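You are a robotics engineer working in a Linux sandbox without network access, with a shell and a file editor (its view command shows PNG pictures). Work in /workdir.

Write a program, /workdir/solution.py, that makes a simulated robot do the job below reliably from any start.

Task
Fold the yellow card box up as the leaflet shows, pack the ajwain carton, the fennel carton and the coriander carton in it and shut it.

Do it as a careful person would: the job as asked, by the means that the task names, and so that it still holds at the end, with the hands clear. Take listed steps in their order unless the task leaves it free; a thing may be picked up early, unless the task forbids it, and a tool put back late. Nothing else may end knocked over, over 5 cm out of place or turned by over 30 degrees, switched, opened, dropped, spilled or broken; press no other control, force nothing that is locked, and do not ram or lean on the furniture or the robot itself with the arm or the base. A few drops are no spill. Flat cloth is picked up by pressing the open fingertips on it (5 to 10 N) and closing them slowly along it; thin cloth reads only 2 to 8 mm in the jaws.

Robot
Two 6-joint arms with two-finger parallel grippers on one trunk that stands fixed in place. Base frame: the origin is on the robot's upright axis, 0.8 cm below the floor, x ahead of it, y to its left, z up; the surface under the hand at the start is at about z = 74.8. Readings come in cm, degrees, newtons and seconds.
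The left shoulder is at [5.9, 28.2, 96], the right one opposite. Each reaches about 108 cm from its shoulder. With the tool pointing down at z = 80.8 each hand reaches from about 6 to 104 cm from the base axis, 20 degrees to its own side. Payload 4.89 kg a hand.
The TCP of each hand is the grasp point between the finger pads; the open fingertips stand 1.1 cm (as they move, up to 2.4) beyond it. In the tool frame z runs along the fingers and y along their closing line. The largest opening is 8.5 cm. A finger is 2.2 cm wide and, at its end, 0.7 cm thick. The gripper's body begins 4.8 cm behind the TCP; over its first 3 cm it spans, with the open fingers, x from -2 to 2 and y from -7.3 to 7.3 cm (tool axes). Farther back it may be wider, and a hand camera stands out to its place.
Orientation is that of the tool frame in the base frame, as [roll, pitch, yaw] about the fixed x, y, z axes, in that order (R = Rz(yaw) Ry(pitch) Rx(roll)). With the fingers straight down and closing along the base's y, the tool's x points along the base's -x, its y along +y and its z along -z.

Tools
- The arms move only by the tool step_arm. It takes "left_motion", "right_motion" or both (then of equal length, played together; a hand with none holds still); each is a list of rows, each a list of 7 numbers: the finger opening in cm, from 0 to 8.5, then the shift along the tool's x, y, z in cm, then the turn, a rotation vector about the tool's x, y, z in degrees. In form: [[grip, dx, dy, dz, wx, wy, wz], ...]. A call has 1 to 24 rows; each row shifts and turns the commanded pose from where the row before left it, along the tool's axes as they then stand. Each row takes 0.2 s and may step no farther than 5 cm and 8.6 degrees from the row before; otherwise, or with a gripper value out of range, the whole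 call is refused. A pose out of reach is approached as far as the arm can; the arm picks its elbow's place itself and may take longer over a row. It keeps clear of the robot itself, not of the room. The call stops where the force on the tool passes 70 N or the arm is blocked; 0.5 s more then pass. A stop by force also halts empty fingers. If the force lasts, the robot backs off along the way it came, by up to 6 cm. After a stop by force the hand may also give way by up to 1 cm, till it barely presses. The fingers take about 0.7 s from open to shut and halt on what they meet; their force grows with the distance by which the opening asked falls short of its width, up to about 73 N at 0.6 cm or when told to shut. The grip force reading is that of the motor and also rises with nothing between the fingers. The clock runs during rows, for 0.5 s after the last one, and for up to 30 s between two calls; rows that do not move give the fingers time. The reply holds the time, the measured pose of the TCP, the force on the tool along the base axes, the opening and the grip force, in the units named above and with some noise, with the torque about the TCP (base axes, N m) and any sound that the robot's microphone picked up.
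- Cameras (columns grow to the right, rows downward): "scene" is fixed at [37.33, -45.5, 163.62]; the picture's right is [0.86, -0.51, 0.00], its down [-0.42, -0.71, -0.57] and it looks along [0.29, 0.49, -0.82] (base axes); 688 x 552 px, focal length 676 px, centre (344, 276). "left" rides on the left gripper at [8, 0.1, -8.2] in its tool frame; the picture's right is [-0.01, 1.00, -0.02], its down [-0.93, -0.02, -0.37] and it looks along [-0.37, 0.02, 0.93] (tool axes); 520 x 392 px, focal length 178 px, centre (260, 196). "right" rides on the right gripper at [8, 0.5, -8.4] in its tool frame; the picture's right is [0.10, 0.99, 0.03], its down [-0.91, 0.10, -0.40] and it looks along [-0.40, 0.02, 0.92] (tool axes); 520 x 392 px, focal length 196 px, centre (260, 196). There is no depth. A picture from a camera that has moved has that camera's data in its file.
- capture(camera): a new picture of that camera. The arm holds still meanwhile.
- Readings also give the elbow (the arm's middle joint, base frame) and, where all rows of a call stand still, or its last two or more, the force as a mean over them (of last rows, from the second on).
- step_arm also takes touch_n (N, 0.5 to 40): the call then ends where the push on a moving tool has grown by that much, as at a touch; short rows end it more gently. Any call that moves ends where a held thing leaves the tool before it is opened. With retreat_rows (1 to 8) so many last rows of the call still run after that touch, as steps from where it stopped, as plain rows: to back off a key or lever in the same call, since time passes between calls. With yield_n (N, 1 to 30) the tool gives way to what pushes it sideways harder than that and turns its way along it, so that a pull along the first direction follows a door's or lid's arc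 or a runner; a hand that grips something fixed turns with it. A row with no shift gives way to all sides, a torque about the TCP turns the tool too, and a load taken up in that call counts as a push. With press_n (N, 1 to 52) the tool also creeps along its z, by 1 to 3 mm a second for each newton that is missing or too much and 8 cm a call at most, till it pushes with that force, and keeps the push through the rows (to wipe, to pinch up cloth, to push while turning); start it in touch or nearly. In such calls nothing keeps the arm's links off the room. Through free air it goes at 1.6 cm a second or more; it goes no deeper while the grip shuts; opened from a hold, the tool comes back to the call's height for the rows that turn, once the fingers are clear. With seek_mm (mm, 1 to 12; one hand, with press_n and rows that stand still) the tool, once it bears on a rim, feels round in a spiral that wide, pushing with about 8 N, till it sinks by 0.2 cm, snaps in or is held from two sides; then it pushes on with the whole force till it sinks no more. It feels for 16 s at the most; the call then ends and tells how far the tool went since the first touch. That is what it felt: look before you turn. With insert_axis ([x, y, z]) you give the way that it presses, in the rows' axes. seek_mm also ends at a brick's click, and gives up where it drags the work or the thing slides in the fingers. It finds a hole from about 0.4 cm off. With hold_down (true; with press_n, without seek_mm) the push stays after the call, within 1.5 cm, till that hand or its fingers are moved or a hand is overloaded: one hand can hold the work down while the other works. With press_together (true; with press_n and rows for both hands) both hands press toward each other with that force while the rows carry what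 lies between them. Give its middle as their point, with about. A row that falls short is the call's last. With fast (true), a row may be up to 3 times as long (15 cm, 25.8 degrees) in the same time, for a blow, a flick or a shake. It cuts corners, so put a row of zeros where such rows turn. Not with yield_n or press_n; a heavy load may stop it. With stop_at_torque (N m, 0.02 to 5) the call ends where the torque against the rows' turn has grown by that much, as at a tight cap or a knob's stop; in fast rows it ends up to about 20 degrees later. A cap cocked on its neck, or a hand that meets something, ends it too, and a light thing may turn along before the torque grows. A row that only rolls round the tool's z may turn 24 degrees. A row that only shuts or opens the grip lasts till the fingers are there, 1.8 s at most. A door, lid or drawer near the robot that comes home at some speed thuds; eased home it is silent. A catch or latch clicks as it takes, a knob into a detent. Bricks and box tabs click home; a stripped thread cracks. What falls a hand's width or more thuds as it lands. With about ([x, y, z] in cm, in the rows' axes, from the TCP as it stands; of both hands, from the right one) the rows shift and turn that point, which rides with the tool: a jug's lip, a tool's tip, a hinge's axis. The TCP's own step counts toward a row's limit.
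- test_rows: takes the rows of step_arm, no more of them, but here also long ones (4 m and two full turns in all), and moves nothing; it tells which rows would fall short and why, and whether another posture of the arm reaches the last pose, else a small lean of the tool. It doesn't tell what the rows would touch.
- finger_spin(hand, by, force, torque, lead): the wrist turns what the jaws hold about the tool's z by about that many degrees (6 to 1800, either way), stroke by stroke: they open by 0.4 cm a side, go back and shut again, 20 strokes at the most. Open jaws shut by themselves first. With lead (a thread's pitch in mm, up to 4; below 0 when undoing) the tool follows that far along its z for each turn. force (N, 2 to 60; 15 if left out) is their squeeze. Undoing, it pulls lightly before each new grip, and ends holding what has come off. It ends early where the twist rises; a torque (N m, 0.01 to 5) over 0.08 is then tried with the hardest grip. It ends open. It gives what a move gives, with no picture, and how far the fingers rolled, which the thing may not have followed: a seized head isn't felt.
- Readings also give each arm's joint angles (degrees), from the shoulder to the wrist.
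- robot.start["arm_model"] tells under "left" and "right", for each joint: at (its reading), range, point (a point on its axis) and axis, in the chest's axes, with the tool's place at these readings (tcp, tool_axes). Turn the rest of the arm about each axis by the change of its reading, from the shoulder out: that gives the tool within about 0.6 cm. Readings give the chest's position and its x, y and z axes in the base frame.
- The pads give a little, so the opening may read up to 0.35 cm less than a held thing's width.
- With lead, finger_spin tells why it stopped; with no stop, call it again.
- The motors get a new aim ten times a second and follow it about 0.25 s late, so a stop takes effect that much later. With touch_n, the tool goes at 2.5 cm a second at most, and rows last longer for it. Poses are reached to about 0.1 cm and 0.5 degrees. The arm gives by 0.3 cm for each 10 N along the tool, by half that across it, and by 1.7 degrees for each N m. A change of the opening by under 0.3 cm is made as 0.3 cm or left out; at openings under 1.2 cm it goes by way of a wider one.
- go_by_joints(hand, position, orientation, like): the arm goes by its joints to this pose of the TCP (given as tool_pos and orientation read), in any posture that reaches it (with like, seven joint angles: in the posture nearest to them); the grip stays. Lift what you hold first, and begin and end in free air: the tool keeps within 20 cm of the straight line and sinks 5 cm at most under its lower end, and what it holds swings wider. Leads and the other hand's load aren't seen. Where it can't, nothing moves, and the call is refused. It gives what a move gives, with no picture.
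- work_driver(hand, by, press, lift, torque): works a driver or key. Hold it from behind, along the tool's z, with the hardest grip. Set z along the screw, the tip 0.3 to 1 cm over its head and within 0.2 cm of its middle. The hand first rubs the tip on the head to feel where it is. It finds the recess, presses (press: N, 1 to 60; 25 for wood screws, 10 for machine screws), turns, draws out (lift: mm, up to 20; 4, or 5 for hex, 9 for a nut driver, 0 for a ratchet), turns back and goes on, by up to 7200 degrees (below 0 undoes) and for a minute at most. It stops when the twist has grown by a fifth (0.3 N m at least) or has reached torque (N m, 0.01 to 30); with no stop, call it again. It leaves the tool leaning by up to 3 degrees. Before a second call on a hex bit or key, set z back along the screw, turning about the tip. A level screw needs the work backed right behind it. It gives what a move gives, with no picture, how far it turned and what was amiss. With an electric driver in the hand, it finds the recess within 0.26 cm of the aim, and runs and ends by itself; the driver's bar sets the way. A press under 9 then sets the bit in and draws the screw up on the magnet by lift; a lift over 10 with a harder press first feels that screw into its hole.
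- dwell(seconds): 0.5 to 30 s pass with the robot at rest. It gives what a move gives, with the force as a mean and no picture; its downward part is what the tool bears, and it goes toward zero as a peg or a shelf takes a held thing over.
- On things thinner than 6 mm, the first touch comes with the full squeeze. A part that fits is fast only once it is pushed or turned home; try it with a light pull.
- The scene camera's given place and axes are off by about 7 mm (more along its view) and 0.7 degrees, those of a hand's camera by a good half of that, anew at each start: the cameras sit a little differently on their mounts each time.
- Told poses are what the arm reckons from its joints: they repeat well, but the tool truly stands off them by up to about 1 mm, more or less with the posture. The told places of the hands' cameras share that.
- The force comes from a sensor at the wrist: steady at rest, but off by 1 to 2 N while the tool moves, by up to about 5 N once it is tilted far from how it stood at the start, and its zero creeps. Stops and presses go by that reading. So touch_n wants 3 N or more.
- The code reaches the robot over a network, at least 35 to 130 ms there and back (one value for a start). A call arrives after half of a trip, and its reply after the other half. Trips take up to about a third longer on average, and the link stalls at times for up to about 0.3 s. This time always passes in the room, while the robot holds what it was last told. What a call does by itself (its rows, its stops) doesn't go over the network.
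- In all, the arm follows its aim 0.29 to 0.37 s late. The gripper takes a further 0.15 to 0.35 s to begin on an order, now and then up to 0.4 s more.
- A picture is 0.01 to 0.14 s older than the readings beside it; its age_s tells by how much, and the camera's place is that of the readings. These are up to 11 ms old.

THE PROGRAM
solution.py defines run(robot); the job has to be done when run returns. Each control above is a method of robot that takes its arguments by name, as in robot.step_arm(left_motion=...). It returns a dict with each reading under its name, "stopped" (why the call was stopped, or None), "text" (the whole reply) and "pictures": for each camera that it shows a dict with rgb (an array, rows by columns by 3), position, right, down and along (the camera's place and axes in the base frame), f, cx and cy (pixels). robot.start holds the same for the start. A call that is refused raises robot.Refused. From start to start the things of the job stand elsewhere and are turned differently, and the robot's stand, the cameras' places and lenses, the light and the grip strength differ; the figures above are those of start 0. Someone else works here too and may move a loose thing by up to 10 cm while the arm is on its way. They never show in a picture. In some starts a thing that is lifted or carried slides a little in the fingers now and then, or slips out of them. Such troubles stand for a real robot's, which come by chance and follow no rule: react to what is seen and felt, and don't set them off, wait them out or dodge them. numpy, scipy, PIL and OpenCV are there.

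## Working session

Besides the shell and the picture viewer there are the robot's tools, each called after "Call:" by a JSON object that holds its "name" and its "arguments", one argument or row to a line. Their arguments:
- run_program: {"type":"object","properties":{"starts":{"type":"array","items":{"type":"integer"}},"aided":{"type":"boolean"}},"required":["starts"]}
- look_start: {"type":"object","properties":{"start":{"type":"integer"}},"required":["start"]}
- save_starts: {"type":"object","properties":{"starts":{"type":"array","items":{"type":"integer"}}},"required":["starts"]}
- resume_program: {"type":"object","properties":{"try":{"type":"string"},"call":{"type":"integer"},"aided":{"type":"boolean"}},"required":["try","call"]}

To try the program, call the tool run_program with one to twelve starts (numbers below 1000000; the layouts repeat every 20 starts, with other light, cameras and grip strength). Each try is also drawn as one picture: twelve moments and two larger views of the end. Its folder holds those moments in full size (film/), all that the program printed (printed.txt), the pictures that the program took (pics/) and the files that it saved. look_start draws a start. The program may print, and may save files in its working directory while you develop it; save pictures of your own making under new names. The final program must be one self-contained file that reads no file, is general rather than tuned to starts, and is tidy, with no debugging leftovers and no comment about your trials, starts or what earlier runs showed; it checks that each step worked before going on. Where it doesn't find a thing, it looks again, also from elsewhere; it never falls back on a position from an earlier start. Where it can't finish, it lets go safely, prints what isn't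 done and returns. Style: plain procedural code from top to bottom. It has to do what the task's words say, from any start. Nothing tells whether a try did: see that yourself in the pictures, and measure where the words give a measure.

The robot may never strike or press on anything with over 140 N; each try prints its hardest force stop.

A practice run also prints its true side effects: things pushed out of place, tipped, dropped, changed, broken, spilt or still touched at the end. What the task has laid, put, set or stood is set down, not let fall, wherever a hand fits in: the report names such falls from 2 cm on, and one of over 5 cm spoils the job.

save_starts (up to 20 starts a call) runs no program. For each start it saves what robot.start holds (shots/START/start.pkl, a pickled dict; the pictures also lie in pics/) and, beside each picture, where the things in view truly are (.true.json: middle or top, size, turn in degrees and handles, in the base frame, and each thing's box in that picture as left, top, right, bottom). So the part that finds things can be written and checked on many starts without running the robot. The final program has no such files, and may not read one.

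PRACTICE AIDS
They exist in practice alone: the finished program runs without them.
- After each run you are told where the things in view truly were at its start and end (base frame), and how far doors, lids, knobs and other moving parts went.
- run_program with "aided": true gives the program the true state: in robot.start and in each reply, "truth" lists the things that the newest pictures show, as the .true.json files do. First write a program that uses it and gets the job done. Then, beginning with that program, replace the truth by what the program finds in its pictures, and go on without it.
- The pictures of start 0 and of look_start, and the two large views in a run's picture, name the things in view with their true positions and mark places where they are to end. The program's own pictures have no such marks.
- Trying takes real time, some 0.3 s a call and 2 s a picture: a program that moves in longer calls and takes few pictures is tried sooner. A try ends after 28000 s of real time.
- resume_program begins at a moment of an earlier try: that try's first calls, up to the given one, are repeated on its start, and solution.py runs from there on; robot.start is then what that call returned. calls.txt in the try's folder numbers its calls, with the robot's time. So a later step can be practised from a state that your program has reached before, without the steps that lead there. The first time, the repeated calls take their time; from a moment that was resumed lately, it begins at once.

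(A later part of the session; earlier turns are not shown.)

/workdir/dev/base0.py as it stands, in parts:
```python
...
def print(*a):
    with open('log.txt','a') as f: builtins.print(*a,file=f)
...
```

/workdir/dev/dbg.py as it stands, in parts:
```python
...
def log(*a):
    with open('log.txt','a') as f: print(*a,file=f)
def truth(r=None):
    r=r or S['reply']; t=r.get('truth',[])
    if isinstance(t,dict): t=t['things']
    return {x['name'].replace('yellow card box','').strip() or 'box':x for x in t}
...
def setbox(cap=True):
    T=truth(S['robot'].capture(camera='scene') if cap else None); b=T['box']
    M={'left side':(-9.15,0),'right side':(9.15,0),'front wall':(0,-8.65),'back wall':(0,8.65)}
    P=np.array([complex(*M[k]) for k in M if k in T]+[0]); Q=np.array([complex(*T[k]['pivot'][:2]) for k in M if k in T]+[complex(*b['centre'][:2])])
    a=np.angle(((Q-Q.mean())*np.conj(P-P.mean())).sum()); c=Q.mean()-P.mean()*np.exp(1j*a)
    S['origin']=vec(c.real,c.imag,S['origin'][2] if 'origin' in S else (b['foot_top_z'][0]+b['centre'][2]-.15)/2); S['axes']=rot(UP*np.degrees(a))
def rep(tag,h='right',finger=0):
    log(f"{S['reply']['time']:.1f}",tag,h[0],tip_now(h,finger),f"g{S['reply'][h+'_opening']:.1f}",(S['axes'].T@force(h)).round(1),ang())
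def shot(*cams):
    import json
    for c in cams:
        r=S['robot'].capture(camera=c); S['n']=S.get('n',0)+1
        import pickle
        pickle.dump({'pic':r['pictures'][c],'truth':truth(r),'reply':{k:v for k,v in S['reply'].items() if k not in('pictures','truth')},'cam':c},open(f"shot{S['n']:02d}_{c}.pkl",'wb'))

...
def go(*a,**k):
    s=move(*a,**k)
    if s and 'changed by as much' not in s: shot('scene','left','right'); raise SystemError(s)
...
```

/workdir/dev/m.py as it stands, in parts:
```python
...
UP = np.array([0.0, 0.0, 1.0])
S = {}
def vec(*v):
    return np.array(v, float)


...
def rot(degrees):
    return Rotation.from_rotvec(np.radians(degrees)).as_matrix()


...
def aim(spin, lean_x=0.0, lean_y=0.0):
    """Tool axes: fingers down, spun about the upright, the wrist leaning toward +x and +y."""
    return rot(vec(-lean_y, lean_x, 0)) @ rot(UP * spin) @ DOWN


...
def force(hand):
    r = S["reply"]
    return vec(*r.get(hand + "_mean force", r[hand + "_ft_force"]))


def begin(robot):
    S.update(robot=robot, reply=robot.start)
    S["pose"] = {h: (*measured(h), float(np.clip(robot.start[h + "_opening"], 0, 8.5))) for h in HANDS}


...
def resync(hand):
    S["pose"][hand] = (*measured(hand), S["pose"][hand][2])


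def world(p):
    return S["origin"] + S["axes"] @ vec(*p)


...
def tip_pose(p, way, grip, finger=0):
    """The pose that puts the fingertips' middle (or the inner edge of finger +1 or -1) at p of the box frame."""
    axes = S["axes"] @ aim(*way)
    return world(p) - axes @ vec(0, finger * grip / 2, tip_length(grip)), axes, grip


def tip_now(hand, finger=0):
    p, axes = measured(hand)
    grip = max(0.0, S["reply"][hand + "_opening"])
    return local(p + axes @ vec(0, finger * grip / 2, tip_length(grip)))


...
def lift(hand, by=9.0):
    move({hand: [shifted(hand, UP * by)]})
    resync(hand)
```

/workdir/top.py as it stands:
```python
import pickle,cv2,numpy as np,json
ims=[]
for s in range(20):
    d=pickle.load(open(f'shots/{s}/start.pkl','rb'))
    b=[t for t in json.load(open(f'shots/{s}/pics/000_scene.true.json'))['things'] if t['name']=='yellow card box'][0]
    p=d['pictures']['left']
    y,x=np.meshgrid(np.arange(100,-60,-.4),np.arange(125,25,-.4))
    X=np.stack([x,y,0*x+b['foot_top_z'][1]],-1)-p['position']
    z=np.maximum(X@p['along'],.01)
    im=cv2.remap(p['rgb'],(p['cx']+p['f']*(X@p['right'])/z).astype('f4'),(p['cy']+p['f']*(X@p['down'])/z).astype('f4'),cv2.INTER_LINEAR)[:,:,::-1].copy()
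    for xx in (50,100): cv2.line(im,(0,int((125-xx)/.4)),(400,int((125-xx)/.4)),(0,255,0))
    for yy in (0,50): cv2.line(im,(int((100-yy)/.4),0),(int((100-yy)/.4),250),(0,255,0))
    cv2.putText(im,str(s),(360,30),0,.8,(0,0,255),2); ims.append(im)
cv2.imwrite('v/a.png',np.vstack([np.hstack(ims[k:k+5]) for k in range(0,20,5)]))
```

```bash
cd /workdir && python3 - <<'E'
import json,glob
for s in (0,20,1,21,3,23,5,25,11,31,14,34):
    T={}
    for f in glob.glob(f'shots/{s}/pics/*.true.json'):
        t=json.load(open(f)); t=t['things'] if isinstance(t,dict) else t
        for x in t: T[x['name']]=x
    print(s,[(k.replace('yellow card ','')[:4],[round(v) for v in x['centre'][:2]],round(x.get('yaw',0)),x['size']) for k,x in T.items() if not k.startswith(('yellow card box ','leaf'))])
print(T['ajwain carton'])
E
sed -i 's/for s in range(20):/import sys\nfor s in range(int(sys.argv[1]),int(sys.argv[1])+20):/' top.py; python3 top.py 20
```

```text
0 [('box', [68, 11], -12, [18.3, 17.3, 0.3]), ('ajwa', [64, -15], 126, [8.9, 3.8, 2.2]), ('fenn', [73, -29], 29, [8.9, 3.8, 2.2]), ('cori', [62, -26], -106, [8.9, 3.8, 2.2])]
20 [('box', [68, 11], -12, [18.3, 17.3, 0.3]), ('ajwa', [64, -15], 126, [8.9, 3.8, 2.2]), ('fenn', [73, -29], 29, [8.9, 3.8, 2.2]), ('cori', [62, -26], -106, [8.9, 3.8, 2.2])]
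1 [('box', [62, 1], -3, [18.3, 17.3, 0.3]), ('ajwa', [61, -36], -145, [9.7, 4.1, 2.0]), ('fenn', [52, -33], 45, [9.7, 4.1, 2.0]), ('cori', [75, -26], 135, [9.7, 4.1, 2.0])]
21 [('box', [62, 1], -3, [18.3, 17.3, 0.3]), ('ajwa', [61, -36], -145, [9.7, 4.1, 2.0]), ('fenn', [52, -33], 45, [9.7, 4.1, 2.0]), ('cori', [75, -26], 135, [9.7, 4.1, 2.0])]
3 [('box', [76, 18], 4, [18.3, 17.3, 0.3]), ('ajwa', [57, -15], 77, [9.5, 4.0, 2.4]), ('fenn', [68, -12], -6, [9.5, 4.0, 2.4]), ('cori', [90, -16], -146, [9.5, 4.0, 2.4])]
23 [('box', [76, 18], 4, [18.3, 17.3, 0.3]), ('ajwa', [57, -15], 77, [9.5, 4.0, 2.4]), ('fenn', [68, -12], -6, [9.5, 4.0, 2.4]), ('cori', [90, -16], -146, [9.5, 4.0, 2.4])]
5 [('box', [65, 32], -7, [18.3, 17.3, 0.3]), ('ajwa', [54, 7], -105, [10.1, 4.2, 2.2]), ('fenn', [59, -6], 87, [10.1, 4.2, 2.2]), ('cori', [88, -1], -56, [10.1, 4.2, 2.2])]
25 [('box', [65, 32], -7, [18.3, 17.3, 0.3]), ('ajwa', [54, 7], -105, [10.1, 4.2, 2.2]), ('fenn', [59, -6], 87, [10.1, 4.2, 2.2]), ('cori', [88, -1], -56, [10.1, 4.2, 2.2])]
11 [('box', [60, 13], -177, [18.3, 17.3, 0.3]), ('ajwa', [77, -26], 26, [9.1, 3.8, 2.3]), ('fenn', [57, -31], -112, [9.1, 3.8, 2.3]), ('cori', [41, -34], -66, [9.1, 3.8, 2.3])]
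31 [('box', [60, 13], -177, [18.3, 17.3, 0.3]), ('ajwa', [77, -26], 26, [9.1, 3.8, 2.3]), ('fenn', [57, -31], -112, [9.1, 3.8, 2.3]), ('cori', [41, -34], -66, [9.1, 3.8, 2.3])]
14 [('box', [65, 20], -127, [18.3, 17.3, 0.3]), ('ajwa', [80, -26], -37, [9.5, 4.0, 2.2]), ('fenn', [75, -18], -168, [9.5, 4.0, 2.2]), ('cori', [92, -24], 90, [9.5, 4.0, 2.2])]
34 [('box', [65, 20], -127, [18.3, 17.3, 0.3]), ('ajwa', [80, -26], -37, [9.5, 4.0, 2.2]), ('fenn', [75, -18], -168, [9.5, 4.0, 2.2]), ('cori', [92, -24], 90, [9.5, 4.0, 2.2])]
{'name': 'ajwain carton', 'centre': [79.7, -25.7, 75.1], 'size': [9.5, 4.0, 2.2], 'yaw': -37.0, 'tilt': 0, 'foot_top_z': [74.0, 76.2], 'box': [5, 175, 41, 218]}
```

View /workdir/v/a.png

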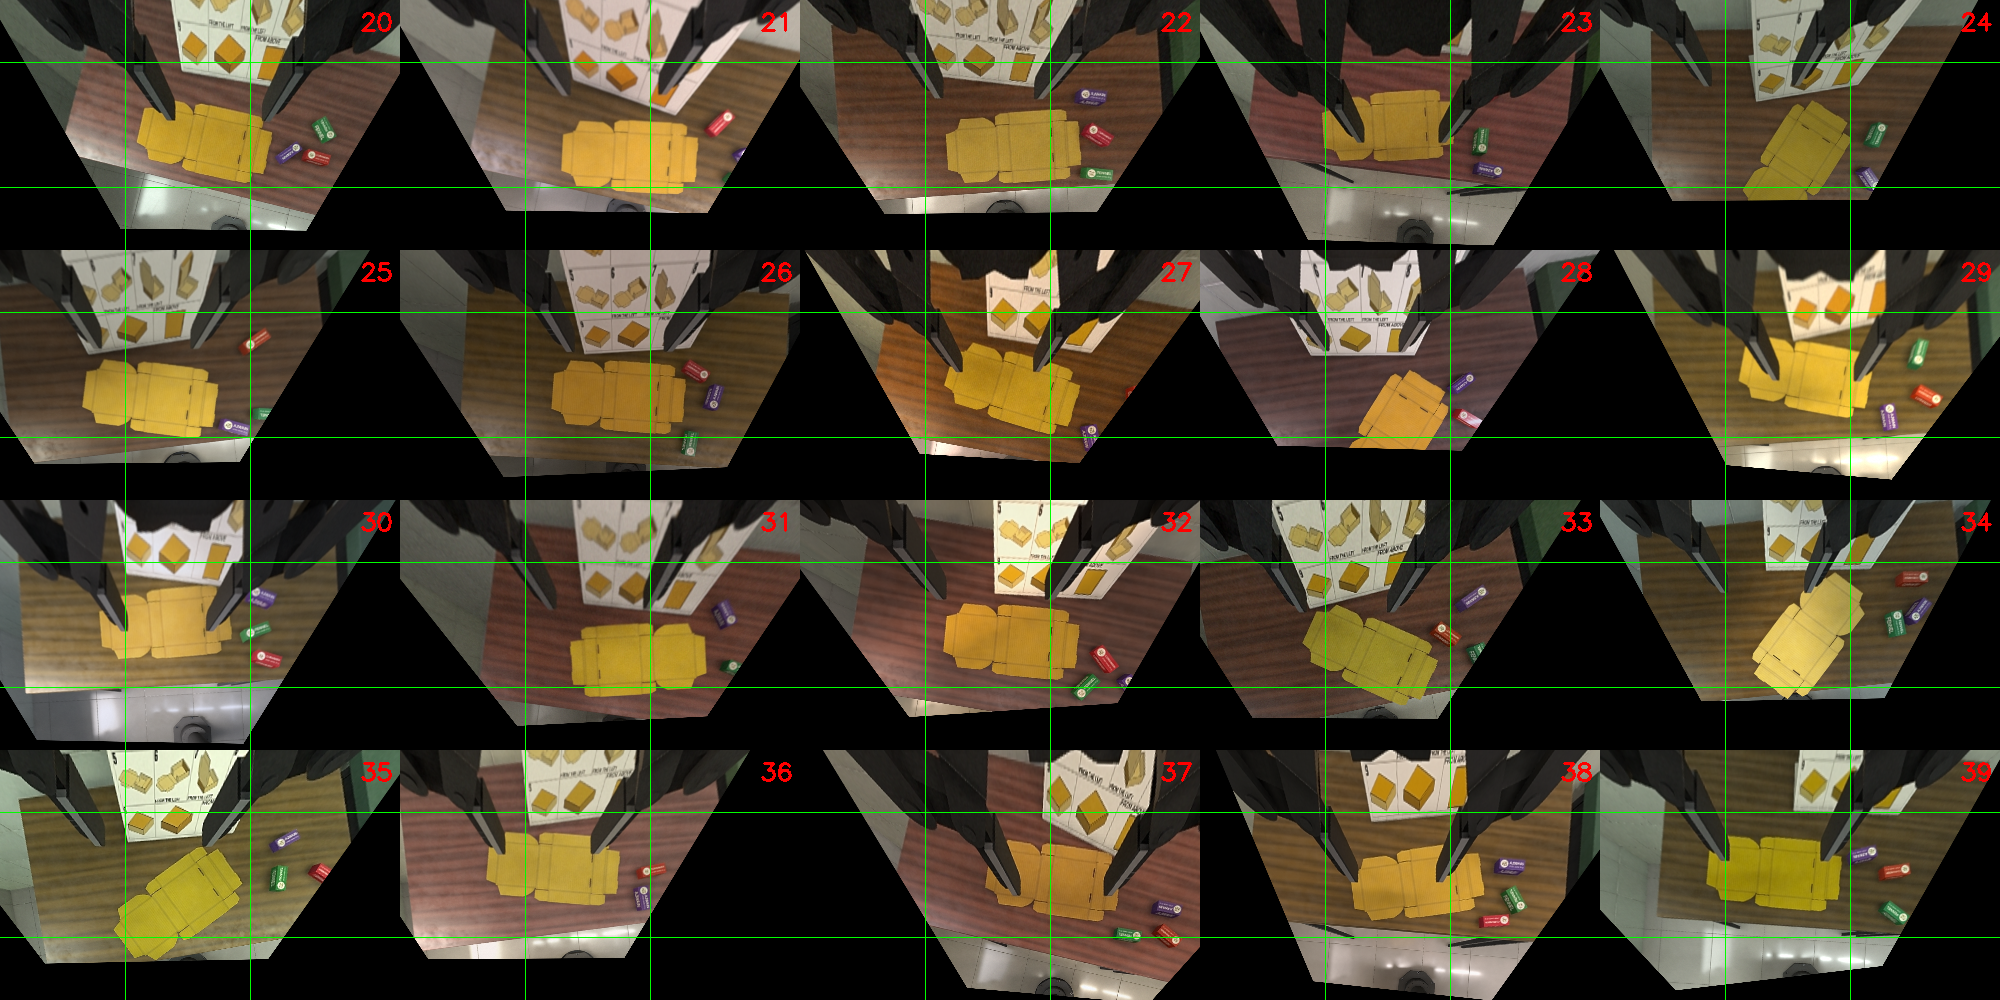

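```bash
cd /workdir && cat > dev/e26.py <<'E'
def run(robot):
    begin(robot); setbox(False)
    z=S['origin'][2]; M=world((0,7.35,0)); yaw=truth()['box']['yaw']
    at=lambda x,y,h,spin,lx=0,ly=0:(vec(x,y,z+h),aim(spin,lx,ly),8.5)
    shot('left','right')
    go({'left':[at(62,M[1]+14,34,0)],'right':[at(66,min(M[1]-24,0),34,0)]}); shot('left','right')
    go({'left':[at(56,M[1]+14,30,-70)],'right':[at(58,min(M[1]-22,5),30,70)]}); shot('left','right')
    T=truth(); k=[k for k in T if 'carton' in k and T[k]['centre'][0]<80]
    if k:
        c=T[k[0]]; log(c); spin=(c['yaw']+90)%180-90; w=c['size'][1]
        pose=lambda h,g:(vec(*c['centre'][:2],z+h+2.2),aim(spin),g)
        go({'right':[pose(9,8.5)]}); shot('right')
        go({'right':[pose(4,w+2),pose(.8,w+2)]})
        for d in (.7,.4,.1,-.2)+((-.5,) if yaw<0 else ()):
            go({'right':[pose(.8,w+d)]}); log(d,S['reply']['right_opening'],S['reply']['right_finger_force'])
        go({'right':[pose(5,w+d)]}); shot('right'); S['reply']=robot.dwell(seconds=1); log('up',S['reply']['right_opening'],S['reply']['right_finger_force'],force('right'),truth().get(k[0]))
        go({'right':[pose(1.5,w+d),pose(.8,w+d),pose(.8,w+1),pose(9,w+1),at(58,-22,25,70)]})
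    S['origin']=M
    go({'left':[tip_pose((0,0,6),(-yaw,0,0),7),tip_pose((0,0,1.2),(-yaw,0,0),7)]})
    go({'left':[tip_pose((0,0,-1),(-yaw,0,0),7)]},.2,touch_n=4); rep('touch','left')
    path=[]
    turn=-35 if 30<yaw<70 else 5
    for k in range(10):
        S['axes']=S['axes']@rot(UP*turn/10); S['origin']=S['origin']+vec(-.2,.6,0)
        path.append(tip_pose((0,0,tip_now('left')[2]),(-yaw,0,0),7))
    go({'left':path[:1]+path},press_n=10); S['origin']=world((0,-7.35,0)); rep(f'dragged {yaw+turn}','left'); resync('left')
    lift('left',4)
    go({'left':[tip_pose((0,0,14),(-yaw+60,0,0),8.5)]}); shot('left'); rep('seen','left')
    go({'left':[tip_pose((0,6,14),(-yaw-80,0,0),8.5)]}); shot('left')
E
./mk e26
```

```text
(no output)
```

Call:
{"name": "run_program", "arguments": {
  "starts": [20,3,24,28,30,12,33,35,36,17,27,31],
  "aided": true
}}

```text
start 20: the program ran to its end; ended at 44 s after 28 calls; force stops 0; side effects: none; picture: runs/036_start20/film.png
truly, at the start (base frame, cm): yellow card box middle [68.0, 10.9, 74.9], turned -12.0 degrees; ajwain carton middle [63.7, -15.2, 75.9], turned 126.0 degrees; yellow card box inside top [68.0, 11.0, 75.1], turned -12.0 degrees; fennel carton middle [72.9, -29.4, 75.9], turned 29.0 degrees; coriander carton middle [61.9, -26.1, 75.9], turned -106.0 degrees; yellow card box left side middle [56.7, 13.3, 74.9], turned to 0.0 degrees (shut 90.0, open 0.0); yellow card box left front ear middle [54.3, 2.3, 74.9], turned to -0.0 degrees (shut 90.0, open 0.0); yellow card box left back ear middle [59.0, 24.1, 74.9], turned to 0.0 degrees (shut 90.0, open 0.0); yellow card box front wall middle [65.7, 0.0, 74.9], turned to -0.0 degrees (shut 90.0, open 0.0); yellow card box back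 wall middle [70.3, 21.7, 74.9], turned to -0.0 degrees (shut 90.0, open 0.0); yellow card box wall top middle [65.1, -2.6, 74.9], turned to -0.0 degrees (shut 90.0, open 0.0); yellow card box inner wall middle [64.5, -5.3, 74.9], turned to 0.0 degrees (shut 90.0, open 0.0); yellow card box left lid wing middle [62.2, 34.5, 74.9], turned to 0.0 degrees (shut 90.0, open 0.0); yellow card box right side middle [79.3, 8.5, 74.9], turned to 0.0 degrees (shut 90.0, open 0.0); yellow card box right front ear middle [76.9, -2.5, 74.9], turned to -0.0 degrees (shut 90.0, open 0.0); yellow card box lid middle [72.5, 32.0, 74.9], turned to 0.0 degrees (shut 90.0, open 0.0)
truly, at the end (base frame, cm): yellow card box middle [66.7, 16.4, 74.9], turned -8.0 degrees; ajwain carton middle [63.7, -15.2, 75.9], turned 126.0 degrees; yellow card box inside top [66.7, 16.5, 75.1], turned -8.0 degrees; fennel carton middle [72.9, -29.4, 75.9], turned 29.0 degrees; coriander carton middle [61.9, -26.1, 75.9], turned -106.0 degrees; yellow card box back wall middle [68.2, 27.3, 74.9], turned to -0.0 degrees (shut 90.0, open 0.0); yellow card box left back ear middle [56.7, 28.9, 74.9], turned to 0.0 degrees (shut 90.0, open 0.0); yellow card box right back ear middle [79.6, 25.7, 74.9], turned to 0.0 degrees (shut 90.0, open 0.0); yellow card box left side middle [55.2, 17.9, 74.9], turned to 0.0 degrees (shut 90.0, open 0.0); yellow card box right side middle [78.1, 14.8, 74.9], turned to 0.0 degrees (shut 90.0, open 0.0); yellow card box lid middle [69.6, 37.8, 74.9], turned to 0.0 degrees (shut 90.0, open 0.0); yellow card box front wall middle [65.2, 5.4, 74.9], turned to 0.0 degrees (shut 90.0, open 0.0); yellow card box left lid wing middle [59.2, 39.5, 74.9], turned to 0.0 degrees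 (shut 90.0, open 0.0); yellow card box right lid wing middle [80.1, 36.7, 74.9], turned to 0.0 degrees (shut 90.0, open 0.0); yellow card box wall top middle [64.8, 2.7, 74.9], turned to 0.0 degrees (shut 90.0, open 0.0); yellow card box left front ear middle [53.7, 6.8, 74.9], turned to 0.0 degrees (shut 90.0, open 0.0)
truly, parts that move: yellow card box left side turns from 90 (shut) to 0 (open) degrees: 0 at the start, 0 to 0 on the way, 0 at the end; yellow card box left front ear turns from 90 (shut) to 0 (open) degrees: -0 at the start, -0 to -0 on the way, 0 at the end; yellow card box left back ear turns from 90 (shut) to 0 (open) degrees: 0 at the start, 0 to 0 on the way, 0 at the end; yellow card box front wall turns from 90 (shut) to 0 (open) degrees: -0 at the start, -0 to -0 on the way, 0 at the end; yellow card box back wall turns from 90 (shut) to 0 (open) degrees: -0 at the start, -0 to -0 on the way, -0 at the end; yellow card box wall top turns from 90 (shut) to 0 (open) degrees: -0 at the start, -0 to -0 on the way, 0 at the end; yellow card box inner wall turns from 90 (shut) to 0 (open) degrees: 0 at the start, 0 to 0 on the way, -0 at the end; yellow card box left lid wing turns from 90 (shut) to 0 (open) degrees: 0 at the start, 0 to 0 on the way, 0 at the end

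start 3: the program ran to its end; ended at 35 s after 28 calls; force stops 0; side effects: none; picture: runs/036_start3/film.png
truly, at the start (base frame, cm): yellow card box middle [75.7, 17.5, 74.8], turned 4.0 degrees; ajwain carton middle [57.1, -14.6, 75.8], turned 77.0 degrees; yellow card box inside top [75.7, 17.6, 75.0], turned 4.0 degrees; fennel carton middle [68.4, -11.8, 75.8], turned -6.0 degrees; coriander carton middle [90.4, -15.9, 75.8], turned -146.0 degrees; yellow card box left back ear middle [63.5, 27.8, 74.8], turned to 0.0 degrees (shut 90.0, open 0.0); yellow card box left side middle [64.2, 16.8, 74.8], turned to 0.0 degrees (shut 90.0, open 0.0); yellow card box left front ear middle [64.9, 5.5, 74.8], turned to -0.0 degrees (shut 90.0, open 0.0); yellow card box left lid wing middle [63.8, 38.7, 74.8], turned to 0.0 degrees (shut 90.0, open 0.0); yellow card box inner wall middle [76.8, 1.0, 74.8], turned to 0.0 degrees (shut 90.0, open 0.0); yellow card box back wall middle [75.0, 28.5, 74.8], turned to -0.0 degrees (shut 90.0, open 0.0); yellow card box wall top middle [76.6, 3.7, 74.8], turned to -0.0 degrees (shut 90.0, open 0.0); yellow card box front wall middle [76.4, 6.4, 74.8], turned to -0.0 degrees (shut 90.0, open 0.0); yellow card box lid middle [74.4, 39.1, 74.8], turned to 0.0 degrees (shut 90.0, open 0.0)
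truly, at the end (base frame, cm): yellow card box middle [74.5, 23.2, 74.8], turned 9.0 degrees; ajwain carton middle [56.8, -19.3, 75.8], turned 78.0 degrees; yellow card box inside top [74.5, 23.4, 75.0], turned 9.0 degrees; fennel carton middle [68.4, -11.8, 75.8], turned -6.0 degrees; coriander carton middle [90.4, -15.9, 75.8], turned -146.0 degrees; yellow card box back wall middle [72.9, 34.2, 74.8], turned to -0.0 degrees (shut 90.0, open 0.0); yellow card box left back ear middle [61.4, 32.4, 74.8], turned to 0.0 degrees (shut 90.0, open 0.0); yellow card box right back ear middle [84.3, 35.9, 74.8], turned to 0.0 degrees (shut 90.0, open 0.0); yellow card box left side middle [63.1, 21.5, 74.8], turned to 0.0 degrees (shut 90.0, open 0.0); yellow card box right side middle [85.9, 25.0, 74.8], turned to 0.0 degrees (shut 90.0, open 0.0); yellow card box lid middle [71.3, 44.6, 74.8], turned to 0.0 degrees (shut 90.0, open 0.0); yellow card box front wall middle [76.1, 12.3, 74.8], turned to 0.0 degrees (shut 90.0, open 0.0); yellow card box left lid wing middle [60.8, 43.4, 74.8], turned to 0.0 degrees (shut 90.0, open 0.0); yellow card box right lid wing middle [81.7, 46.5, 74.8], turned to 0.0 degrees (shut 90.0, open 0.0); yellow card box wall top middle [76.5, 9.6, 74.8], turned to -0.0 degrees (shut 90.0, open 0.0); yellow card box left front ear middle [64.7, 10.4, 74.8], turned to 0.0 degrees (shut 90.0, open 0.0)
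truly, parts that move: yellow card box left back ear turns from 90 (shut) to 0 (open) degrees: 0 at the start, 0 to 0 on the way, 0 at the end; yellow card box left side turns from 90 (shut) to 0 (open) degrees: 0 at the start, 0 to 0 on the way, 0 at the end; yellow card box left front ear turns from 90 (shut) to 0 (open) degrees: -0 at the start, -0 to -0 on the way, 0 at the end; yellow card box left lid wing turns from 90 (shut) to 0 (open) degrees: 0 at the start, 0 to 0 on the way, 0 at the end; yellow card box inner wall turns from 90 (shut) to 0 (open) degrees: 0 at the start, 0 to 0 on the way, -0 at the end; yellow card box back wall turns from 90 (shut) to 0 (open) degrees: -0 at the start, -0 to -0 on the way, -0 at the end; yellow card box wall top turns from 90 (shut) to 0 (open) degrees: -0 at the start, -0 to -0 on the way, -0 at the end; yellow card box front wall turns from 90 (shut) to 0 (open) degrees: -0 at the start, -0 to -0 on the way, 0 at the end

start 24: the program ran to its end; ended at 35 s after 27 calls; force stops 0; side effects: none; picture: runs/036_start24/film.png
truly, at the start (base frame, cm): yellow card box middle [65.1, 18.0, 74.5], turned 57.0 degrees; ajwain carton middle [53.3, -6.6, 75.6], turned 34.0 degrees; yellow card box inside top [65.0, 18.1, 74.7], turned 57.0 degrees; fennel carton middle [70.8, -9.4, 75.6], turned 157.0 degrees; coriander carton middle [53.0, -27.7, 75.6], turned 162.0 degrees; yellow card box right back ear middle [62.2, 33.7, 74.5], turned to 0.0 degrees (shut 90.0, open 0.0); yellow card box right side middle [71.4, 27.7, 74.5], turned to -0.0 degrees (shut 90.0, open 0.0); yellow card box right lid wing middle [52.5, 38.8, 74.5], turned to 0.0 degrees (shut 90.0, open 0.0); yellow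 card box right front ear middle [80.8, 21.6, 74.5], turned to -0.0 degrees (shut 90.0, open 0.0); yellow card box back wall middle [55.8, 24.0, 74.5], turned to -0.0 degrees (shut 90.0, open 0.0); yellow card box lid middle [47.0, 29.8, 74.5], turned to -0.0 degrees (shut 90.0, open 0.0); yellow card box left front ear middle [68.3, 2.2, 74.5], turned to -0.0 degrees (shut 90.0, open 0.0); yellow card box front wall middle [74.4, 12.0, 74.5], turned to -0.0 degrees (shut 90.0, open 0.0); leaflet middle [97.9, 18.6, 87.7], turned -81.0 degrees; yellow card box left side middle [58.8, 8.3, 74.5], turned to 0.0 degrees (shut 90.0, open 0.0); yellow card box wall top middle [76.7, 10.5, 74.5], turned to -0.0 degrees (shut 90.0, open 0.0)
truly, at the end (base frame, cm): yellow card box middle [61.5, 21.1, 74.5], turned 37.0 degrees; ajwain carton middle [53.3, -6.6, 75.6], turned 34.0 degrees; yellow card box inside top [61.4, 21.3, 74.7], turned 37.0 degrees; fennel carton middle [70.8, -9.4, 75.6], turned 157.0 degrees; coriander carton middle [53.0, -27.7, 75.6], turned 162.0 degrees; yellow card box back wall middle [54.9, 30.0, 74.5], turned to -0.0 degrees (shut 90.0, open 0.0); yellow card box right back ear middle [64.2, 36.9, 74.5], turned to 0.0 degrees (shut 90.0, open 0.0); yellow card box left back ear middle [45.7, 23.1, 74.5], turned to 0.0 degrees (shut 90.0, open 0.0); yellow card box right side middle [70.8, 28.0, 74.5], turned to 0.0 degrees (shut 90.0, open 0.0); yellow card box left side middle [52.2, 14.2, 74.5], turned to 0.0 degrees (shut 90.0, open 0.0); yellow card box lid middle [48.6, 38.5, 74.5], turned to 0.0 degrees (shut 90.0, open 0.0); yellow card box front wall middle [68.1, 12.2, 74.5], turned to 0.0 degrees (shut 90.0, open 0.0); yellow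 card box right lid wing middle [56.9, 45.0, 74.5], turned to 0.0 degrees (shut 90.0, open 0.0); yellow card box left lid wing middle [39.9, 32.4, 74.5], turned to 0.0 degrees (shut 90.0, open 0.0); yellow card box wall top middle [69.8, 10.0, 74.5], turned to -0.0 degrees (shut 90.0, open 0.0); yellow card box right front ear middle [77.5, 19.0, 74.5], turned to 0.0 degrees (shut 90.0, open 0.0)
truly, parts that move: yellow card box right back ear turns from 90 (shut) to 0 (open) degrees: 0 at the start, 0 to 0 on the way, 0 at the end; yellow card box right side turns from 90 (shut) to 0 (open) degrees: -0 at the start, -0 to -0 on the way, 0 at the end; yellow card box right lid wing turns from 90 (shut) to 0 (open) degrees: 0 at the start, 0 to 0 on the way, 0 at the end; yellow card box right front ear turns from 90 (shut) to 0 (open) degrees: -0 at the start, -0 to -0 on the way, 0 at the end; yellow card box back wall turns from 90 (shut) to 0 (open) degrees: -0 at the start, -0 to -0 on the way, -0 at the end; yellow card box lid turns from 90 (shut) to 0 (open) degrees: -0 at the start, -0 to -0 on the way, 0 at the end; yellow card box left front ear turns from 90 (shut) to 0 (open) degrees: -0 at the start, -0 to -0 on the way, 0 at the end; yellow card box front wall turns from 90 (shut) to 0 (open) degrees: -0 at the start, -0 to -0 on the way, 0 at the end

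start 28: the program ran to its end; ended at 39 s after 27 calls; force stops 0; side effects: none; picture: runs/036_start28/film.png
truly, at the start (base frame, cm): yellow card box middle [57.6, 18.3, 73.7], turned 58.0 degrees; ajwain carton middle [72.4, -4.1, 74.8], turned 128.0 degrees; yellow card box inside top [57.5, 18.4, 73.9], turned 58.0 degrees; fennel carton middle [55.9, -20.1, 74.8], turned -97.0 degrees; coriander carton middle [58.6, -6.3, 74.8], turned -120.0 degrees; yellow card box right side middle [63.7, 28.1, 73.7], turned to 0.0 degrees (shut 90.0, open 0.0); yellow card box right front ear middle [73.3, 22.2, 73.7], turned to -0.0 degrees (shut 90.0, open 0.0); leaflet middle [93.5, 34.9, 86.8], turned -89.0 degrees; yellow card box right back ear middle [54.3, 33.9, 73.7], turned to 0.0 degrees (shut 90.0, open 0.0); yellow card box front wall middle [67.1, 12.5, 73.7], turned to -0.0 degrees (shut 90.0, open 0.0); yellow card box wall top middle [69.4, 11.0, 73.7], turned to -0.0 degrees (shut 90.0, open 0.0); yellow card box inner wall middle [71.7, 9.6, 73.7], turned to -0.0 degrees (shut 90.0, open 0.0); yellow card box back wall middle [48.2, 24.1, 73.7], turned to -0.0 degrees (shut 90.0, open 0.0); yellow card box right lid wing middle [44.5, 38.8, 73.7], turned to 0.0 degrees (shut 90.0, open 0.0); yellow card box left front ear middle [61.1, 2.6, 73.7], turned to -0.0 degrees (shut 90.0, open 0.0); yellow card box lid middle [39.2, 29.6, 73.7], turned to -0.0 degrees (shut 90.0, open 0.0)
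truly, at the end (base frame, cm): yellow card box middle [57.6, 18.3, 73.7], turned 58.0 degrees; ajwain carton middle [72.4, -4.1, 74.8], turned 128.0 degrees; yellow card box inside top [57.5, 18.4, 73.9], turned 58.0 degrees; fennel carton middle [55.9, -20.1, 74.8], turned -97.0 degrees; coriander carton middle [58.6, -6.3, 74.8], turned -120.0 degrees; yellow card box back wall middle [48.2, 24.1, 73.7], turned to -0.0 degrees (shut 90.0, open 0.0); yellow card box right back ear middle [54.3, 33.9, 73.7], turned to 0.0 degrees (shut 90.0, open 0.0); yellow card box lid middle [39.2, 29.7, 73.7], turned to 0.0 degrees (shut 90.0, open 0.0); yellow card box right lid wing middle [44.5, 38.8, 73.7], turned to 0.0 degrees (shut 90.0, open 0.0); yellow card box right side middle [63.7, 28.1, 73.7], turned to 0.0 degrees (shut 90.0, open 0.0); yellow card box left back ear middle [42.2, 14.3, 73.7], turned to 0.0 degrees (shut 90.0, open 0.0); yellow card box left lid wing middle [33.4, 20.8, 73.7], turned to 0.0 degrees (shut 90.0, open 0.0); yellow card box left side middle [51.6, 8.5, 73.7], turned to 0.0 degrees (shut 90.0, open 0.0); yellow card box lid flap middle [30.6, 35.0, 73.7], turned to -0.0 degrees (shut 90.0, open 0.0); yellow card box front wall middle [67.1, 12.5, 73.7], turned to 0.0 degrees (shut 90.0, open 0.0); yellow card box right front ear middle [73.3, 22.2, 73.7], turned to 0.0 degrees (shut 90.0, open 0.0)
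truly, parts that move: yellow card box right side turns from 90 (shut) to 0 (open) degrees: 0 at the start, 0 to 0 on the way, 0 at the end; yellow card box right front ear turns from 90 (shut) to 0 (open) degrees: -0 at the start, -0 to -0 on the way, 0 at the end; yellow card box right back ear turns from 90 (shut) to 0 (open) degrees: 0 at the start, 0 to 0 on the way, 0 at the end; yellow card box front wall turns from 90 (shut) to 0 (open) degrees: -0 at the start, -0 to -0 on the way, 0 at the end; yellow card box wall top turns from 90 (shut) to 0 (open) degrees: -0 at the start, -0 to -0 on the way, -0 at the end; yellow card box inner wall turns from 90 (shut) to 0 (open) degrees: -0 at the start, -0 to -0 on the way, -0 at the end; yellow card box back wall turns from 90 (shut) to 0 (open) degrees: -0 at the start, -0 to -0 on the way, -0 at the end; yellow card box right lid wing turns from 90 (shut) to 0 (open) degrees: 0 at the start, 0 to 0 on the way, 0 at the end

start 30: the program ran to its end; ended at 42 s after 27 calls; force stops 0; side effects: none; picture: runs/036_start30/film.png
truly, at the start (base frame, cm): yellow card box middle [77.3, 27.3, 74.4], turned 5.0 degrees; ajwain carton middle [86.0, -2.8, 75.4], turned -112.0 degrees; yellow card box inside top [77.3, 27.5, 74.6], turned 5.0 degrees; fennel carton middle [72.5, -0.8, 75.4], turned -70.0 degrees; coriander carton middle [61.7, -5.0, 75.4], turned -107.0 degrees; yellow card box left back ear middle [64.8, 37.3, 74.4], turned to 0.0 degrees (shut 90.0, open 0.0); yellow card box left side middle [65.7, 26.3, 74.4], turned to 0.0 degrees (shut 90.0, open 0.0); yellow card box left lid wing middle [64.9, 48.3, 74.4], turned to 0.0 degrees (shut 90.0, open 0.0); yellow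 card box back wall middle [76.3, 38.4, 74.4], turned to -0.0 degrees (shut 90.0, open 0.0); yellow card box left front ear middle [66.7, 15.1, 74.4], turned to -0.0 degrees (shut 90.0, open 0.0); yellow card box lid middle [75.4, 48.9, 74.4], turned to 0.0 degrees (shut 90.0, open 0.0); yellow card box front wall middle [78.2, 16.3, 74.4], turned to -0.0 degrees (shut 90.0, open 0.0); yellow card box lid flap middle [74.6, 58.9, 74.4], turned to 0.0 degrees (shut 90.0, open 0.0); yellow card box wall top middle [78.4, 13.5, 74.4], turned to -0.0 degrees (shut 90.0, open 0.0); yellow card box right back ear middle [87.8, 39.3, 74.4], turned to 0.0 degrees (shut 90.0, open 0.0); yellow card box inner wall middle [78.7, 10.9, 74.4], turned to 0.0 degrees (shut 90.0, open 0.0)
truly, at the end (base frame, cm): yellow card box middle [76.0, 32.2, 74.4], turned 8.0 degrees; yellow card box inside top [76.0, 32.4, 74.6], turned 8.0 degrees; fennel carton middle [72.5, -0.8, 75.4], turned -70.0 degrees; coriander carton middle [61.7, -5.0, 75.4], turned -107.0 degrees; yellow card box back wall middle [74.5, 43.2, 74.4], turned to 0.0 degrees (shut 90.0, open 0.0); yellow card box left back ear middle [63.1, 41.5, 74.4], turned to 0.0 degrees (shut 90.0, open 0.0); yellow card box right back ear middle [85.9, 44.7, 74.4], turned to 0.0 degrees (shut 90.0, open 0.0); yellow card box left side middle [64.6, 30.6, 74.4], turned to 0.0 degrees (shut 90.0, open 0.0); yellow card box right side middle [87.5, 33.8, 74.4], turned to 0.0 degrees (shut 90.0, open 0.0); yellow card box lid middle [73.0, 53.6, 74.4], turned to -0.0 degrees (shut 90.0, open 0.0); yellow card box front wall middle [77.5, 21.3, 74.4], turned to 0.0 degrees (shut 90.0, open 0.0); yellow card box left lid wing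 middle [62.5, 52.5, 74.4], turned to 0.0 degrees (shut 90.0, open 0.0); yellow card box right lid wing middle [83.4, 55.4, 74.4], turned to 0.0 degrees (shut 90.0, open 0.0); yellow card box wall top middle [77.9, 18.5, 74.4], turned to 0.0 degrees (shut 90.0, open 0.0); yellow card box left front ear middle [66.1, 19.5, 74.4], turned to 0.0 degrees (shut 90.0, open 0.0); yellow card box right front ear middle [89.0, 22.7, 74.4], turned to 0.0 degrees (shut 90.0, open 0.0)
truly, parts that move: yellow card box left back ear turns from 90 (shut) to 0 (open) degrees: 0 at the start, 0 to 0 on the way, 0 at the end; yellow card box left side turns from 90 (shut) to 0 (open) degrees: 0 at the start, 0 to 0 on the way, 0 at the end; yellow card box left lid wing turns from 90 (shut) to 0 (open) degrees: 0 at the start, 0 to 0 on the way, 0 at the end; yellow card box back wall turns from 90 (shut) to 0 (open) degrees: -0 at the start, -0 to -0 on the way, 0 at the end; yellow card box left front ear turns from 90 (shut) to 0 (open) degrees: -0 at the start, -0 to -0 on the way, 0 at the end; yellow card box lid turns from 90 (shut) to 0 (open) degrees: 0 at the start, 0 to 0 on the way, -0 at the end; yellow card box front wall turns from 90 (shut) to 0 (open) degrees: -0 at the start, -0 to -0 on the way, 0 at the end; yellow card box lid flap turns from 90 (shut) to 0 (open) degrees: 0 at the start, 0 to 0 on the way, 0 at the end

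start 12: the program ran to its end; ended at 37 s after 28 calls; force stops 0; side effects: none; picture: runs/036_start12/film.png
truly, at the start (base frame, cm): yellow card box middle [68.6, 8.8, 74.0], turned -5.0 degrees; ajwain carton middle [50.8, -30.3, 74.9], turned -144.0 degrees; yellow card box inside top [68.6, 8.9, 74.2], turned -5.0 degrees; fennel carton middle [51.0, -12.5, 74.9], turned -44.0 degrees; coriander carton middle [61.8, -19.7, 74.9], turned -142.0 degrees; yellow card box left side middle [57.1, 9.8, 74.0], turned to 0.0 degrees (shut 90.0, open 0.0); yellow card box left back ear middle [58.1, 20.8, 74.0], turned to 0.0 degrees (shut 90.0, open 0.0); yellow card box left front ear middle [56.0, -1.4, 74.0], turned to -0.0 degrees (shut 90.0, open 0.0); yellow card box back wall middle [69.6, 19.8, 74.0], turned to -0.0 degrees (shut 90.0, open 0.0); yellow card box inner wall middle [67.0, -7.7, 74.0], turned to 0.0 degrees (shut 90.0, open 0.0); yellow card box left lid wing middle [60.2, 31.6, 74.0], turned to 0.0 degrees (shut 90.0, open 0.0); yellow card box front wall middle [67.6, -2.3, 74.0], turned to -0.0 degrees (shut 90.0, open 0.0); yellow card box wall top middle [67.3, -5.0, 74.0], turned to -0.0 degrees (shut 90.0, open 0.0); yellow card box lid middle [70.6, 30.3, 74.0], turned to 0.0 degrees (shut 90.0, open 0.0); yellow card box right side middle [80.1, 7.7, 74.0], turned to 0.0 degrees (shut 90.0, open 0.0); yellow card box right back ear middle [81.1, 18.6, 74.0], turned to 0.0 degrees (shut 90.0, open 0.0)
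truly, at the end (base frame, cm): yellow card box middle [67.3, 14.3, 74.0], turned -1.0 degrees; ajwain carton middle [50.8, -30.3, 74.9], turned -144.0 degrees; yellow card box inside top [67.3, 14.4, 74.2], turned -1.0 degrees; fennel carton middle [51.0, -12.5, 74.9], turned -44.0 degrees; coriander carton middle [61.8, -19.7, 74.9], turned -142.0 degrees; yellow card box back wall middle [67.6, 25.3, 74.0], turned to -0.0 degrees (shut 90.0, open 0.0); yellow card box left back ear middle [56.0, 25.5, 74.0], turned to 0.0 degrees (shut 90.0, open 0.0); yellow card box right back ear middle [79.1, 25.1, 74.0], turned to 0.0 degrees (shut 90.0, open 0.0); yellow card box left side middle [55.8, 14.5, 74.0], turned to 0.0 degrees (shut 90.0, open 0.0); yellow card box right side middle [78.9, 14.0, 74.0], turned to 0.0 degrees (shut 90.0, open 0.0); yellow card box lid middle [67.8, 35.9, 74.0], turned to 0.0 degrees (shut 90.0, open 0.0); yellow card box front wall middle [67.1, 3.2, 74.0], turned to 0.0 degrees (shut 90.0, open 0.0); yellow card box left lid wing middle [57.2, 36.4, 74.0], turned to 0.0 degrees (shut 90.0, open 0.0); yellow card box right lid wing middle [78.3, 36.0, 74.0], turned to 0.0 degrees (shut 90.0, open 0.0); yellow card box wall top middle [67.1, 0.5, 74.0], turned to 0.0 degrees (shut 90.0, open 0.0); yellow card box left front ear middle [55.6, 3.3, 74.0], turned to 0.0 degrees (shut 90.0, open 0.0)
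truly, parts that move: yellow card box left side turns from 90 (shut) to 0 (open) degrees: 0 at the start, 0 to 0 on the way, 0 at the end; yellow card box left back ear turns from 90 (shut) to 0 (open) degrees: 0 at the start, 0 to 0 on the way, 0 at the end; yellow card box left front ear turns from 90 (shut) to 0 (open) degrees: -0 at the start, -0 to -0 on the way, 0 at the end; yellow card box back wall turns from 90 (shut) to 0 (open) degrees: -0 at the start, -0 to -0 on the way, -0 at the end; yellow card box inner wall turns from 90 (shut) to 0 (open) degrees: 0 at the start, 0 to 0 on the way, 0 at the end; yellow card box left lid wing turns from 90 (shut) to 0 (open) degrees: 0 at the start, 0 to 0 on the way, 0 at the end; yellow card box front wall turns from 90 (shut) to 0 (open) degrees: -0 at the start, -0 to -0 on the way, 0 at the end; yellow card box wall top turns from 90 (shut) to 0 (open) degrees: -0 at the start, -0 to -0 on the way, 0 at the end

start 33: the program ran to its end; ended at 36 s after 28 calls; force stops 0; side effects: sb fennel broken; picture: runs/036_start33/film.png
truly, at the start (base frame, cm): yellow card box middle [60.9, 25.9, 74.3], turned -24.0 degrees; ajwain carton middle [84.9, -6.6, 75.3], turned 125.0 degrees; yellow card box inside top [60.9, 26.0, 74.4], turned -24.0 degrees; fennel carton middle [62.5, -9.9, 75.3], turned 26.0 degrees; coriander carton middle [71.0, 3.5, 75.3], turned -126.0 degrees; yellow card box left back ear middle [54.8, 40.6, 74.3], turned to 0.0 degrees (shut 90.0, open 0.0); yellow card box back wall middle [65.3, 36.0, 74.3], turned to -0.0 degrees (shut 90.0, open 0.0); yellow card box left lid wing middle [60.1, 50.2, 74.3], turned to 0.0 degrees (shut 90.0, open 0.0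); yellow card box lid middle [69.6, 45.7, 74.3], turned to 0.0 degrees (shut 90.0, open 0.0); yellow card box left side middle [50.3, 30.6, 74.3], turned to 0.0 degrees (shut 90.0, open 0.0); yellow card box lid flap middle [73.7, 54.9, 74.3], turned to 0.0 degrees (shut 90.0, open 0.0); yellow card box right back ear middle [75.9, 31.3, 74.3], turned to 0.0 degrees (shut 90.0, open 0.0); yellow card box right lid wing middle [79.4, 41.7, 74.3], turned to 0.0 degrees (shut 90.0, open 0.0); yellow card box inner wall middle [54.2, 10.8, 74.3], turned to 0.0 degrees (shut 90.0, open 0.0); yellow card box right side middle [71.4, 21.2, 74.3], turned to 0.0 degrees (shut 90.0, open 0.0); yellow card box wall top middle [55.3, 13.2, 74.3], turned to -0.0 degrees (shut 90.0, open 0.0)
truly, at the end (base frame, cm): yellow card box middle [59.7, 30.2, 74.3], turned -21.0 degrees; ajwain carton middle [84.9, -6.6, 75.3], turned 125.0 degrees; yellow card box inside top [59.8, 30.4, 74.4], turned -21.0 degrees; fennel carton middle [62.5, -10.0, 75.3], turned 26.0 degrees; coriander carton middle [71.0, 3.5, 75.3], turned -126.0 degrees; yellow card box back wall middle [63.7, 40.5, 74.3], turned to -0.0 degrees (shut 90.0, open 0.0); yellow card box left back ear middle [53.0, 44.7, 74.3], turned to 0.0 degrees (shut 90.0, open 0.0); yellow card box left side middle [48.9, 34.4, 74.3], turned to 0.0 degrees (shut 90.0, open 0.0); yellow card box right back ear middle [74.5, 36.3, 74.3], turned to 0.0 degrees (shut 90.0, open 0.0); yellow card box lid middle [67.6, 50.4, 74.3], turned to 0.0 degrees (shut 90.0, open 0.0); yellow card box right side middle [70.5, 26.0, 74.3], turned to 0.0 degrees (shut 90.0, open 0.0); yellow card box left lid wing middle [57.8, 54.5, 74.3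], turned to 0.0 degrees (shut 90.0, open 0.0); yellow card box front wall middle [55.7, 19.9, 74.3], turned to 0.0 degrees (shut 90.0, open 0.0); yellow card box right lid wing middle [77.5, 46.8, 74.3], turned to 0.0 degrees (shut 90.0, open 0.0); yellow card box wall top middle [54.7, 17.3, 74.3], turned to 0.0 degrees (shut 90.0, open 0.0); yellow card box left front ear middle [44.9, 23.9, 74.3], turned to 0.0 degrees (shut 90.0, open 0.0)
truly, parts that move: yellow card box left back ear turns from 90 (shut) to 0 (open) degrees: 0 at the start, 0 to 0 on the way, 0 at the end; yellow card box back wall turns from 90 (shut) to 0 (open) degrees: -0 at the start, -0 to -0 on the way, -0 at the end; yellow card box left lid wing turns from 90 (shut) to 0 (open) degrees: 0 at the start, 0 to 0 on the way, 0 at the end; yellow card box lid turns from 90 (shut) to 0 (open) degrees: 0 at the start, 0 to 0 on the way, 0 at the end; yellow card box left side turns from 90 (shut) to 0 (open) degrees: 0 at the start, 0 to 0 on the way, 0 at the end; yellow card box lid flap turns from 90 (shut) to 0 (open) degrees: 0 at the start, 0 to 0 on the way, 0 at the end; yellow card box right back ear turns from 90 (shut) to 0 (open) degrees: 0 at the start, 0 to 0 on the way, 0 at the end; yellow card box right lid wing turns from 90 (shut) to 0 (open) degrees: 0 at the start, 0 to 0 on the way, 0 at the end

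start 35: the program ran to its end; ended at 40 s after 28 calls; force stops 0; side effects: none; picture: runs/036_start35/film.png
truly, at the start (base frame, cm): yellow card box middle [68.0, 23.0, 74.9], turned 36.0 degrees; ajwain carton middle [88.5, -13.2, 75.8], turned -62.0 degrees; yellow card box inside top [67.9, 23.2, 75.0], turned 36.0 degrees; fennel carton middle [73.6, -10.9, 75.8], turned -6.0 degrees; coriander carton middle [75.3, -29.3, 75.8], turned 58.0 degrees; yellow card box right back ear middle [70.9, 38.7, 74.9], turned to 0.0 degrees (shut 90.0, open 0.0); yellow card box back wall middle [61.5, 32.0, 74.9], turned to -0.0 degrees (shut 90.0, open 0.0); yellow card box right lid wing middle [63.7, 47.0, 74.9], turned to 0.0 degrees (shut 90.0, open 0.0); yellow card box lid middle [55.3, 40.5, 74.9], turned to 0.0 degrees (shut 90.0, open 0.0); yellow card box right side middle [77.4, 29.8, 74.9], turned to 0.0 degrees (shut 90.0, open 0.0); yellow card box lid flap middle [49.4, 48.7, 74.9], turned to 0.0 degrees (shut 90.0, open 0.0); yellow card box left back ear middle [52.2, 25.2, 74.9], turned to 0.0 degrees (shut 90.0, open 0.0); yellow card box left lid wing middle [46.6, 34.6, 74.9], turned to 0.0 degrees (shut 90.0, open 0.0); yellow card box left side middle [58.7, 16.2, 74.9], turned to 0.0 degrees (shut 90.0, open 0.0); yellow card box right front ear middle [84.0, 20.7, 74.9], turned to -0.0 degrees (shut 90.0, open 0.0); yellow card box front wall middle [74.5, 14.1, 74.9], turned to -0.0 degrees (shut 90.0, open 0.0)
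truly, at the end (base frame, cm): yellow card box middle [64.5, 26.3, 74.9], turned 25.0 degrees; ajwain carton middle [88.5, -13.2, 75.8], turned -62.0 degrees; yellow card box inside top [64.5, 26.4, 75.0], turned 25.0 degrees; fennel carton middle [73.6, -10.9, 75.8], turned -6.0 degrees; coriander carton middle [75.3, -29.3, 75.8], turned 58.0 degrees; yellow card box back wall middle [59.9, 36.4, 74.9], turned to -0.0 degrees (shut 90.0, open 0.0); yellow card box right back ear middle [70.4, 41.1, 74.9], turned to 0.0 degrees (shut 90.0, open 0.0); yellow card box left back ear middle [49.4, 31.5, 74.9], turned to 0.0 degrees (shut 90.0, open 0.0); yellow card box right side middle [75.0, 31.1, 74.9], turned to 0.0 degrees (shut 90.0, open 0.0); yellow card box lid middle [55.5, 45.9, 74.9], turned to 0.0 degrees (shut 90.0, open 0.0); yellow card box left side middle [54.0, 21.5, 74.9], turned to 0.0 degrees (shut 90.0, open 0.0); yellow card box right lid wing middle [65.0, 50.6, 74.9], turned to 0.0 degrees (shut 90.0, open 0.0); yellow card box left lid wing middle [45.8, 41.8, 74.9], turned to 0.0 degrees (shut 90.0, open 0.0); yellow card box front wall middle [69.2, 16.2, 74.9], turned to 0.0 degrees (shut 90.0, open 0.0); yellow card box wall top middle [70.3, 13.7, 74.9], turned to 0.0 degrees (shut 90.0, open 0.0); yellow card box right front ear middle [79.7, 20.9, 74.9], turned to 0.0 degrees (shut 90.0, open 0.0)
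truly, parts that move: yellow card box right back ear turns from 90 (shut) to 0 (open) degrees: 0 at the start, 0 to 0 on the way, 0 at the end; yellow card box back wall turns from 90 (shut) to 0 (open) degrees: -0 at the start, -0 to -0 on the way, -0 at the end; yellow card box right lid wing turns from 90 (shut) to 0 (open) degrees: 0 at the start, 0 to 0 on the way, 0 at the end; yellow card box lid turns from 90 (shut) to 0 (open) degrees: 0 at the start, 0 to 0 on the way, 0 at the end; yellow card box right side turns from 90 (shut) to 0 (open) degrees: 0 at the start, 0 to 0 on the way, 0 at the end; yellow card box lid flap turns from 90 (shut) to 0 (open) degrees: 0 at the start, 0 to 0 on the way, -0 at the end; yellow card box left back ear turns from 90 (shut) to 0 (open) degrees: 0 at the start, 0 to 0 on the way, 0 at the end; yellow card box left lid wing turns from 90 (shut) to 0 (open) degrees: 0 at the start, 0 to 0 on the way, 0 at the end

start 36: the program ran to its end; ended at 37 s after 28 calls; force stops 0; side effects: none; picture: runs/036_start36/film.png
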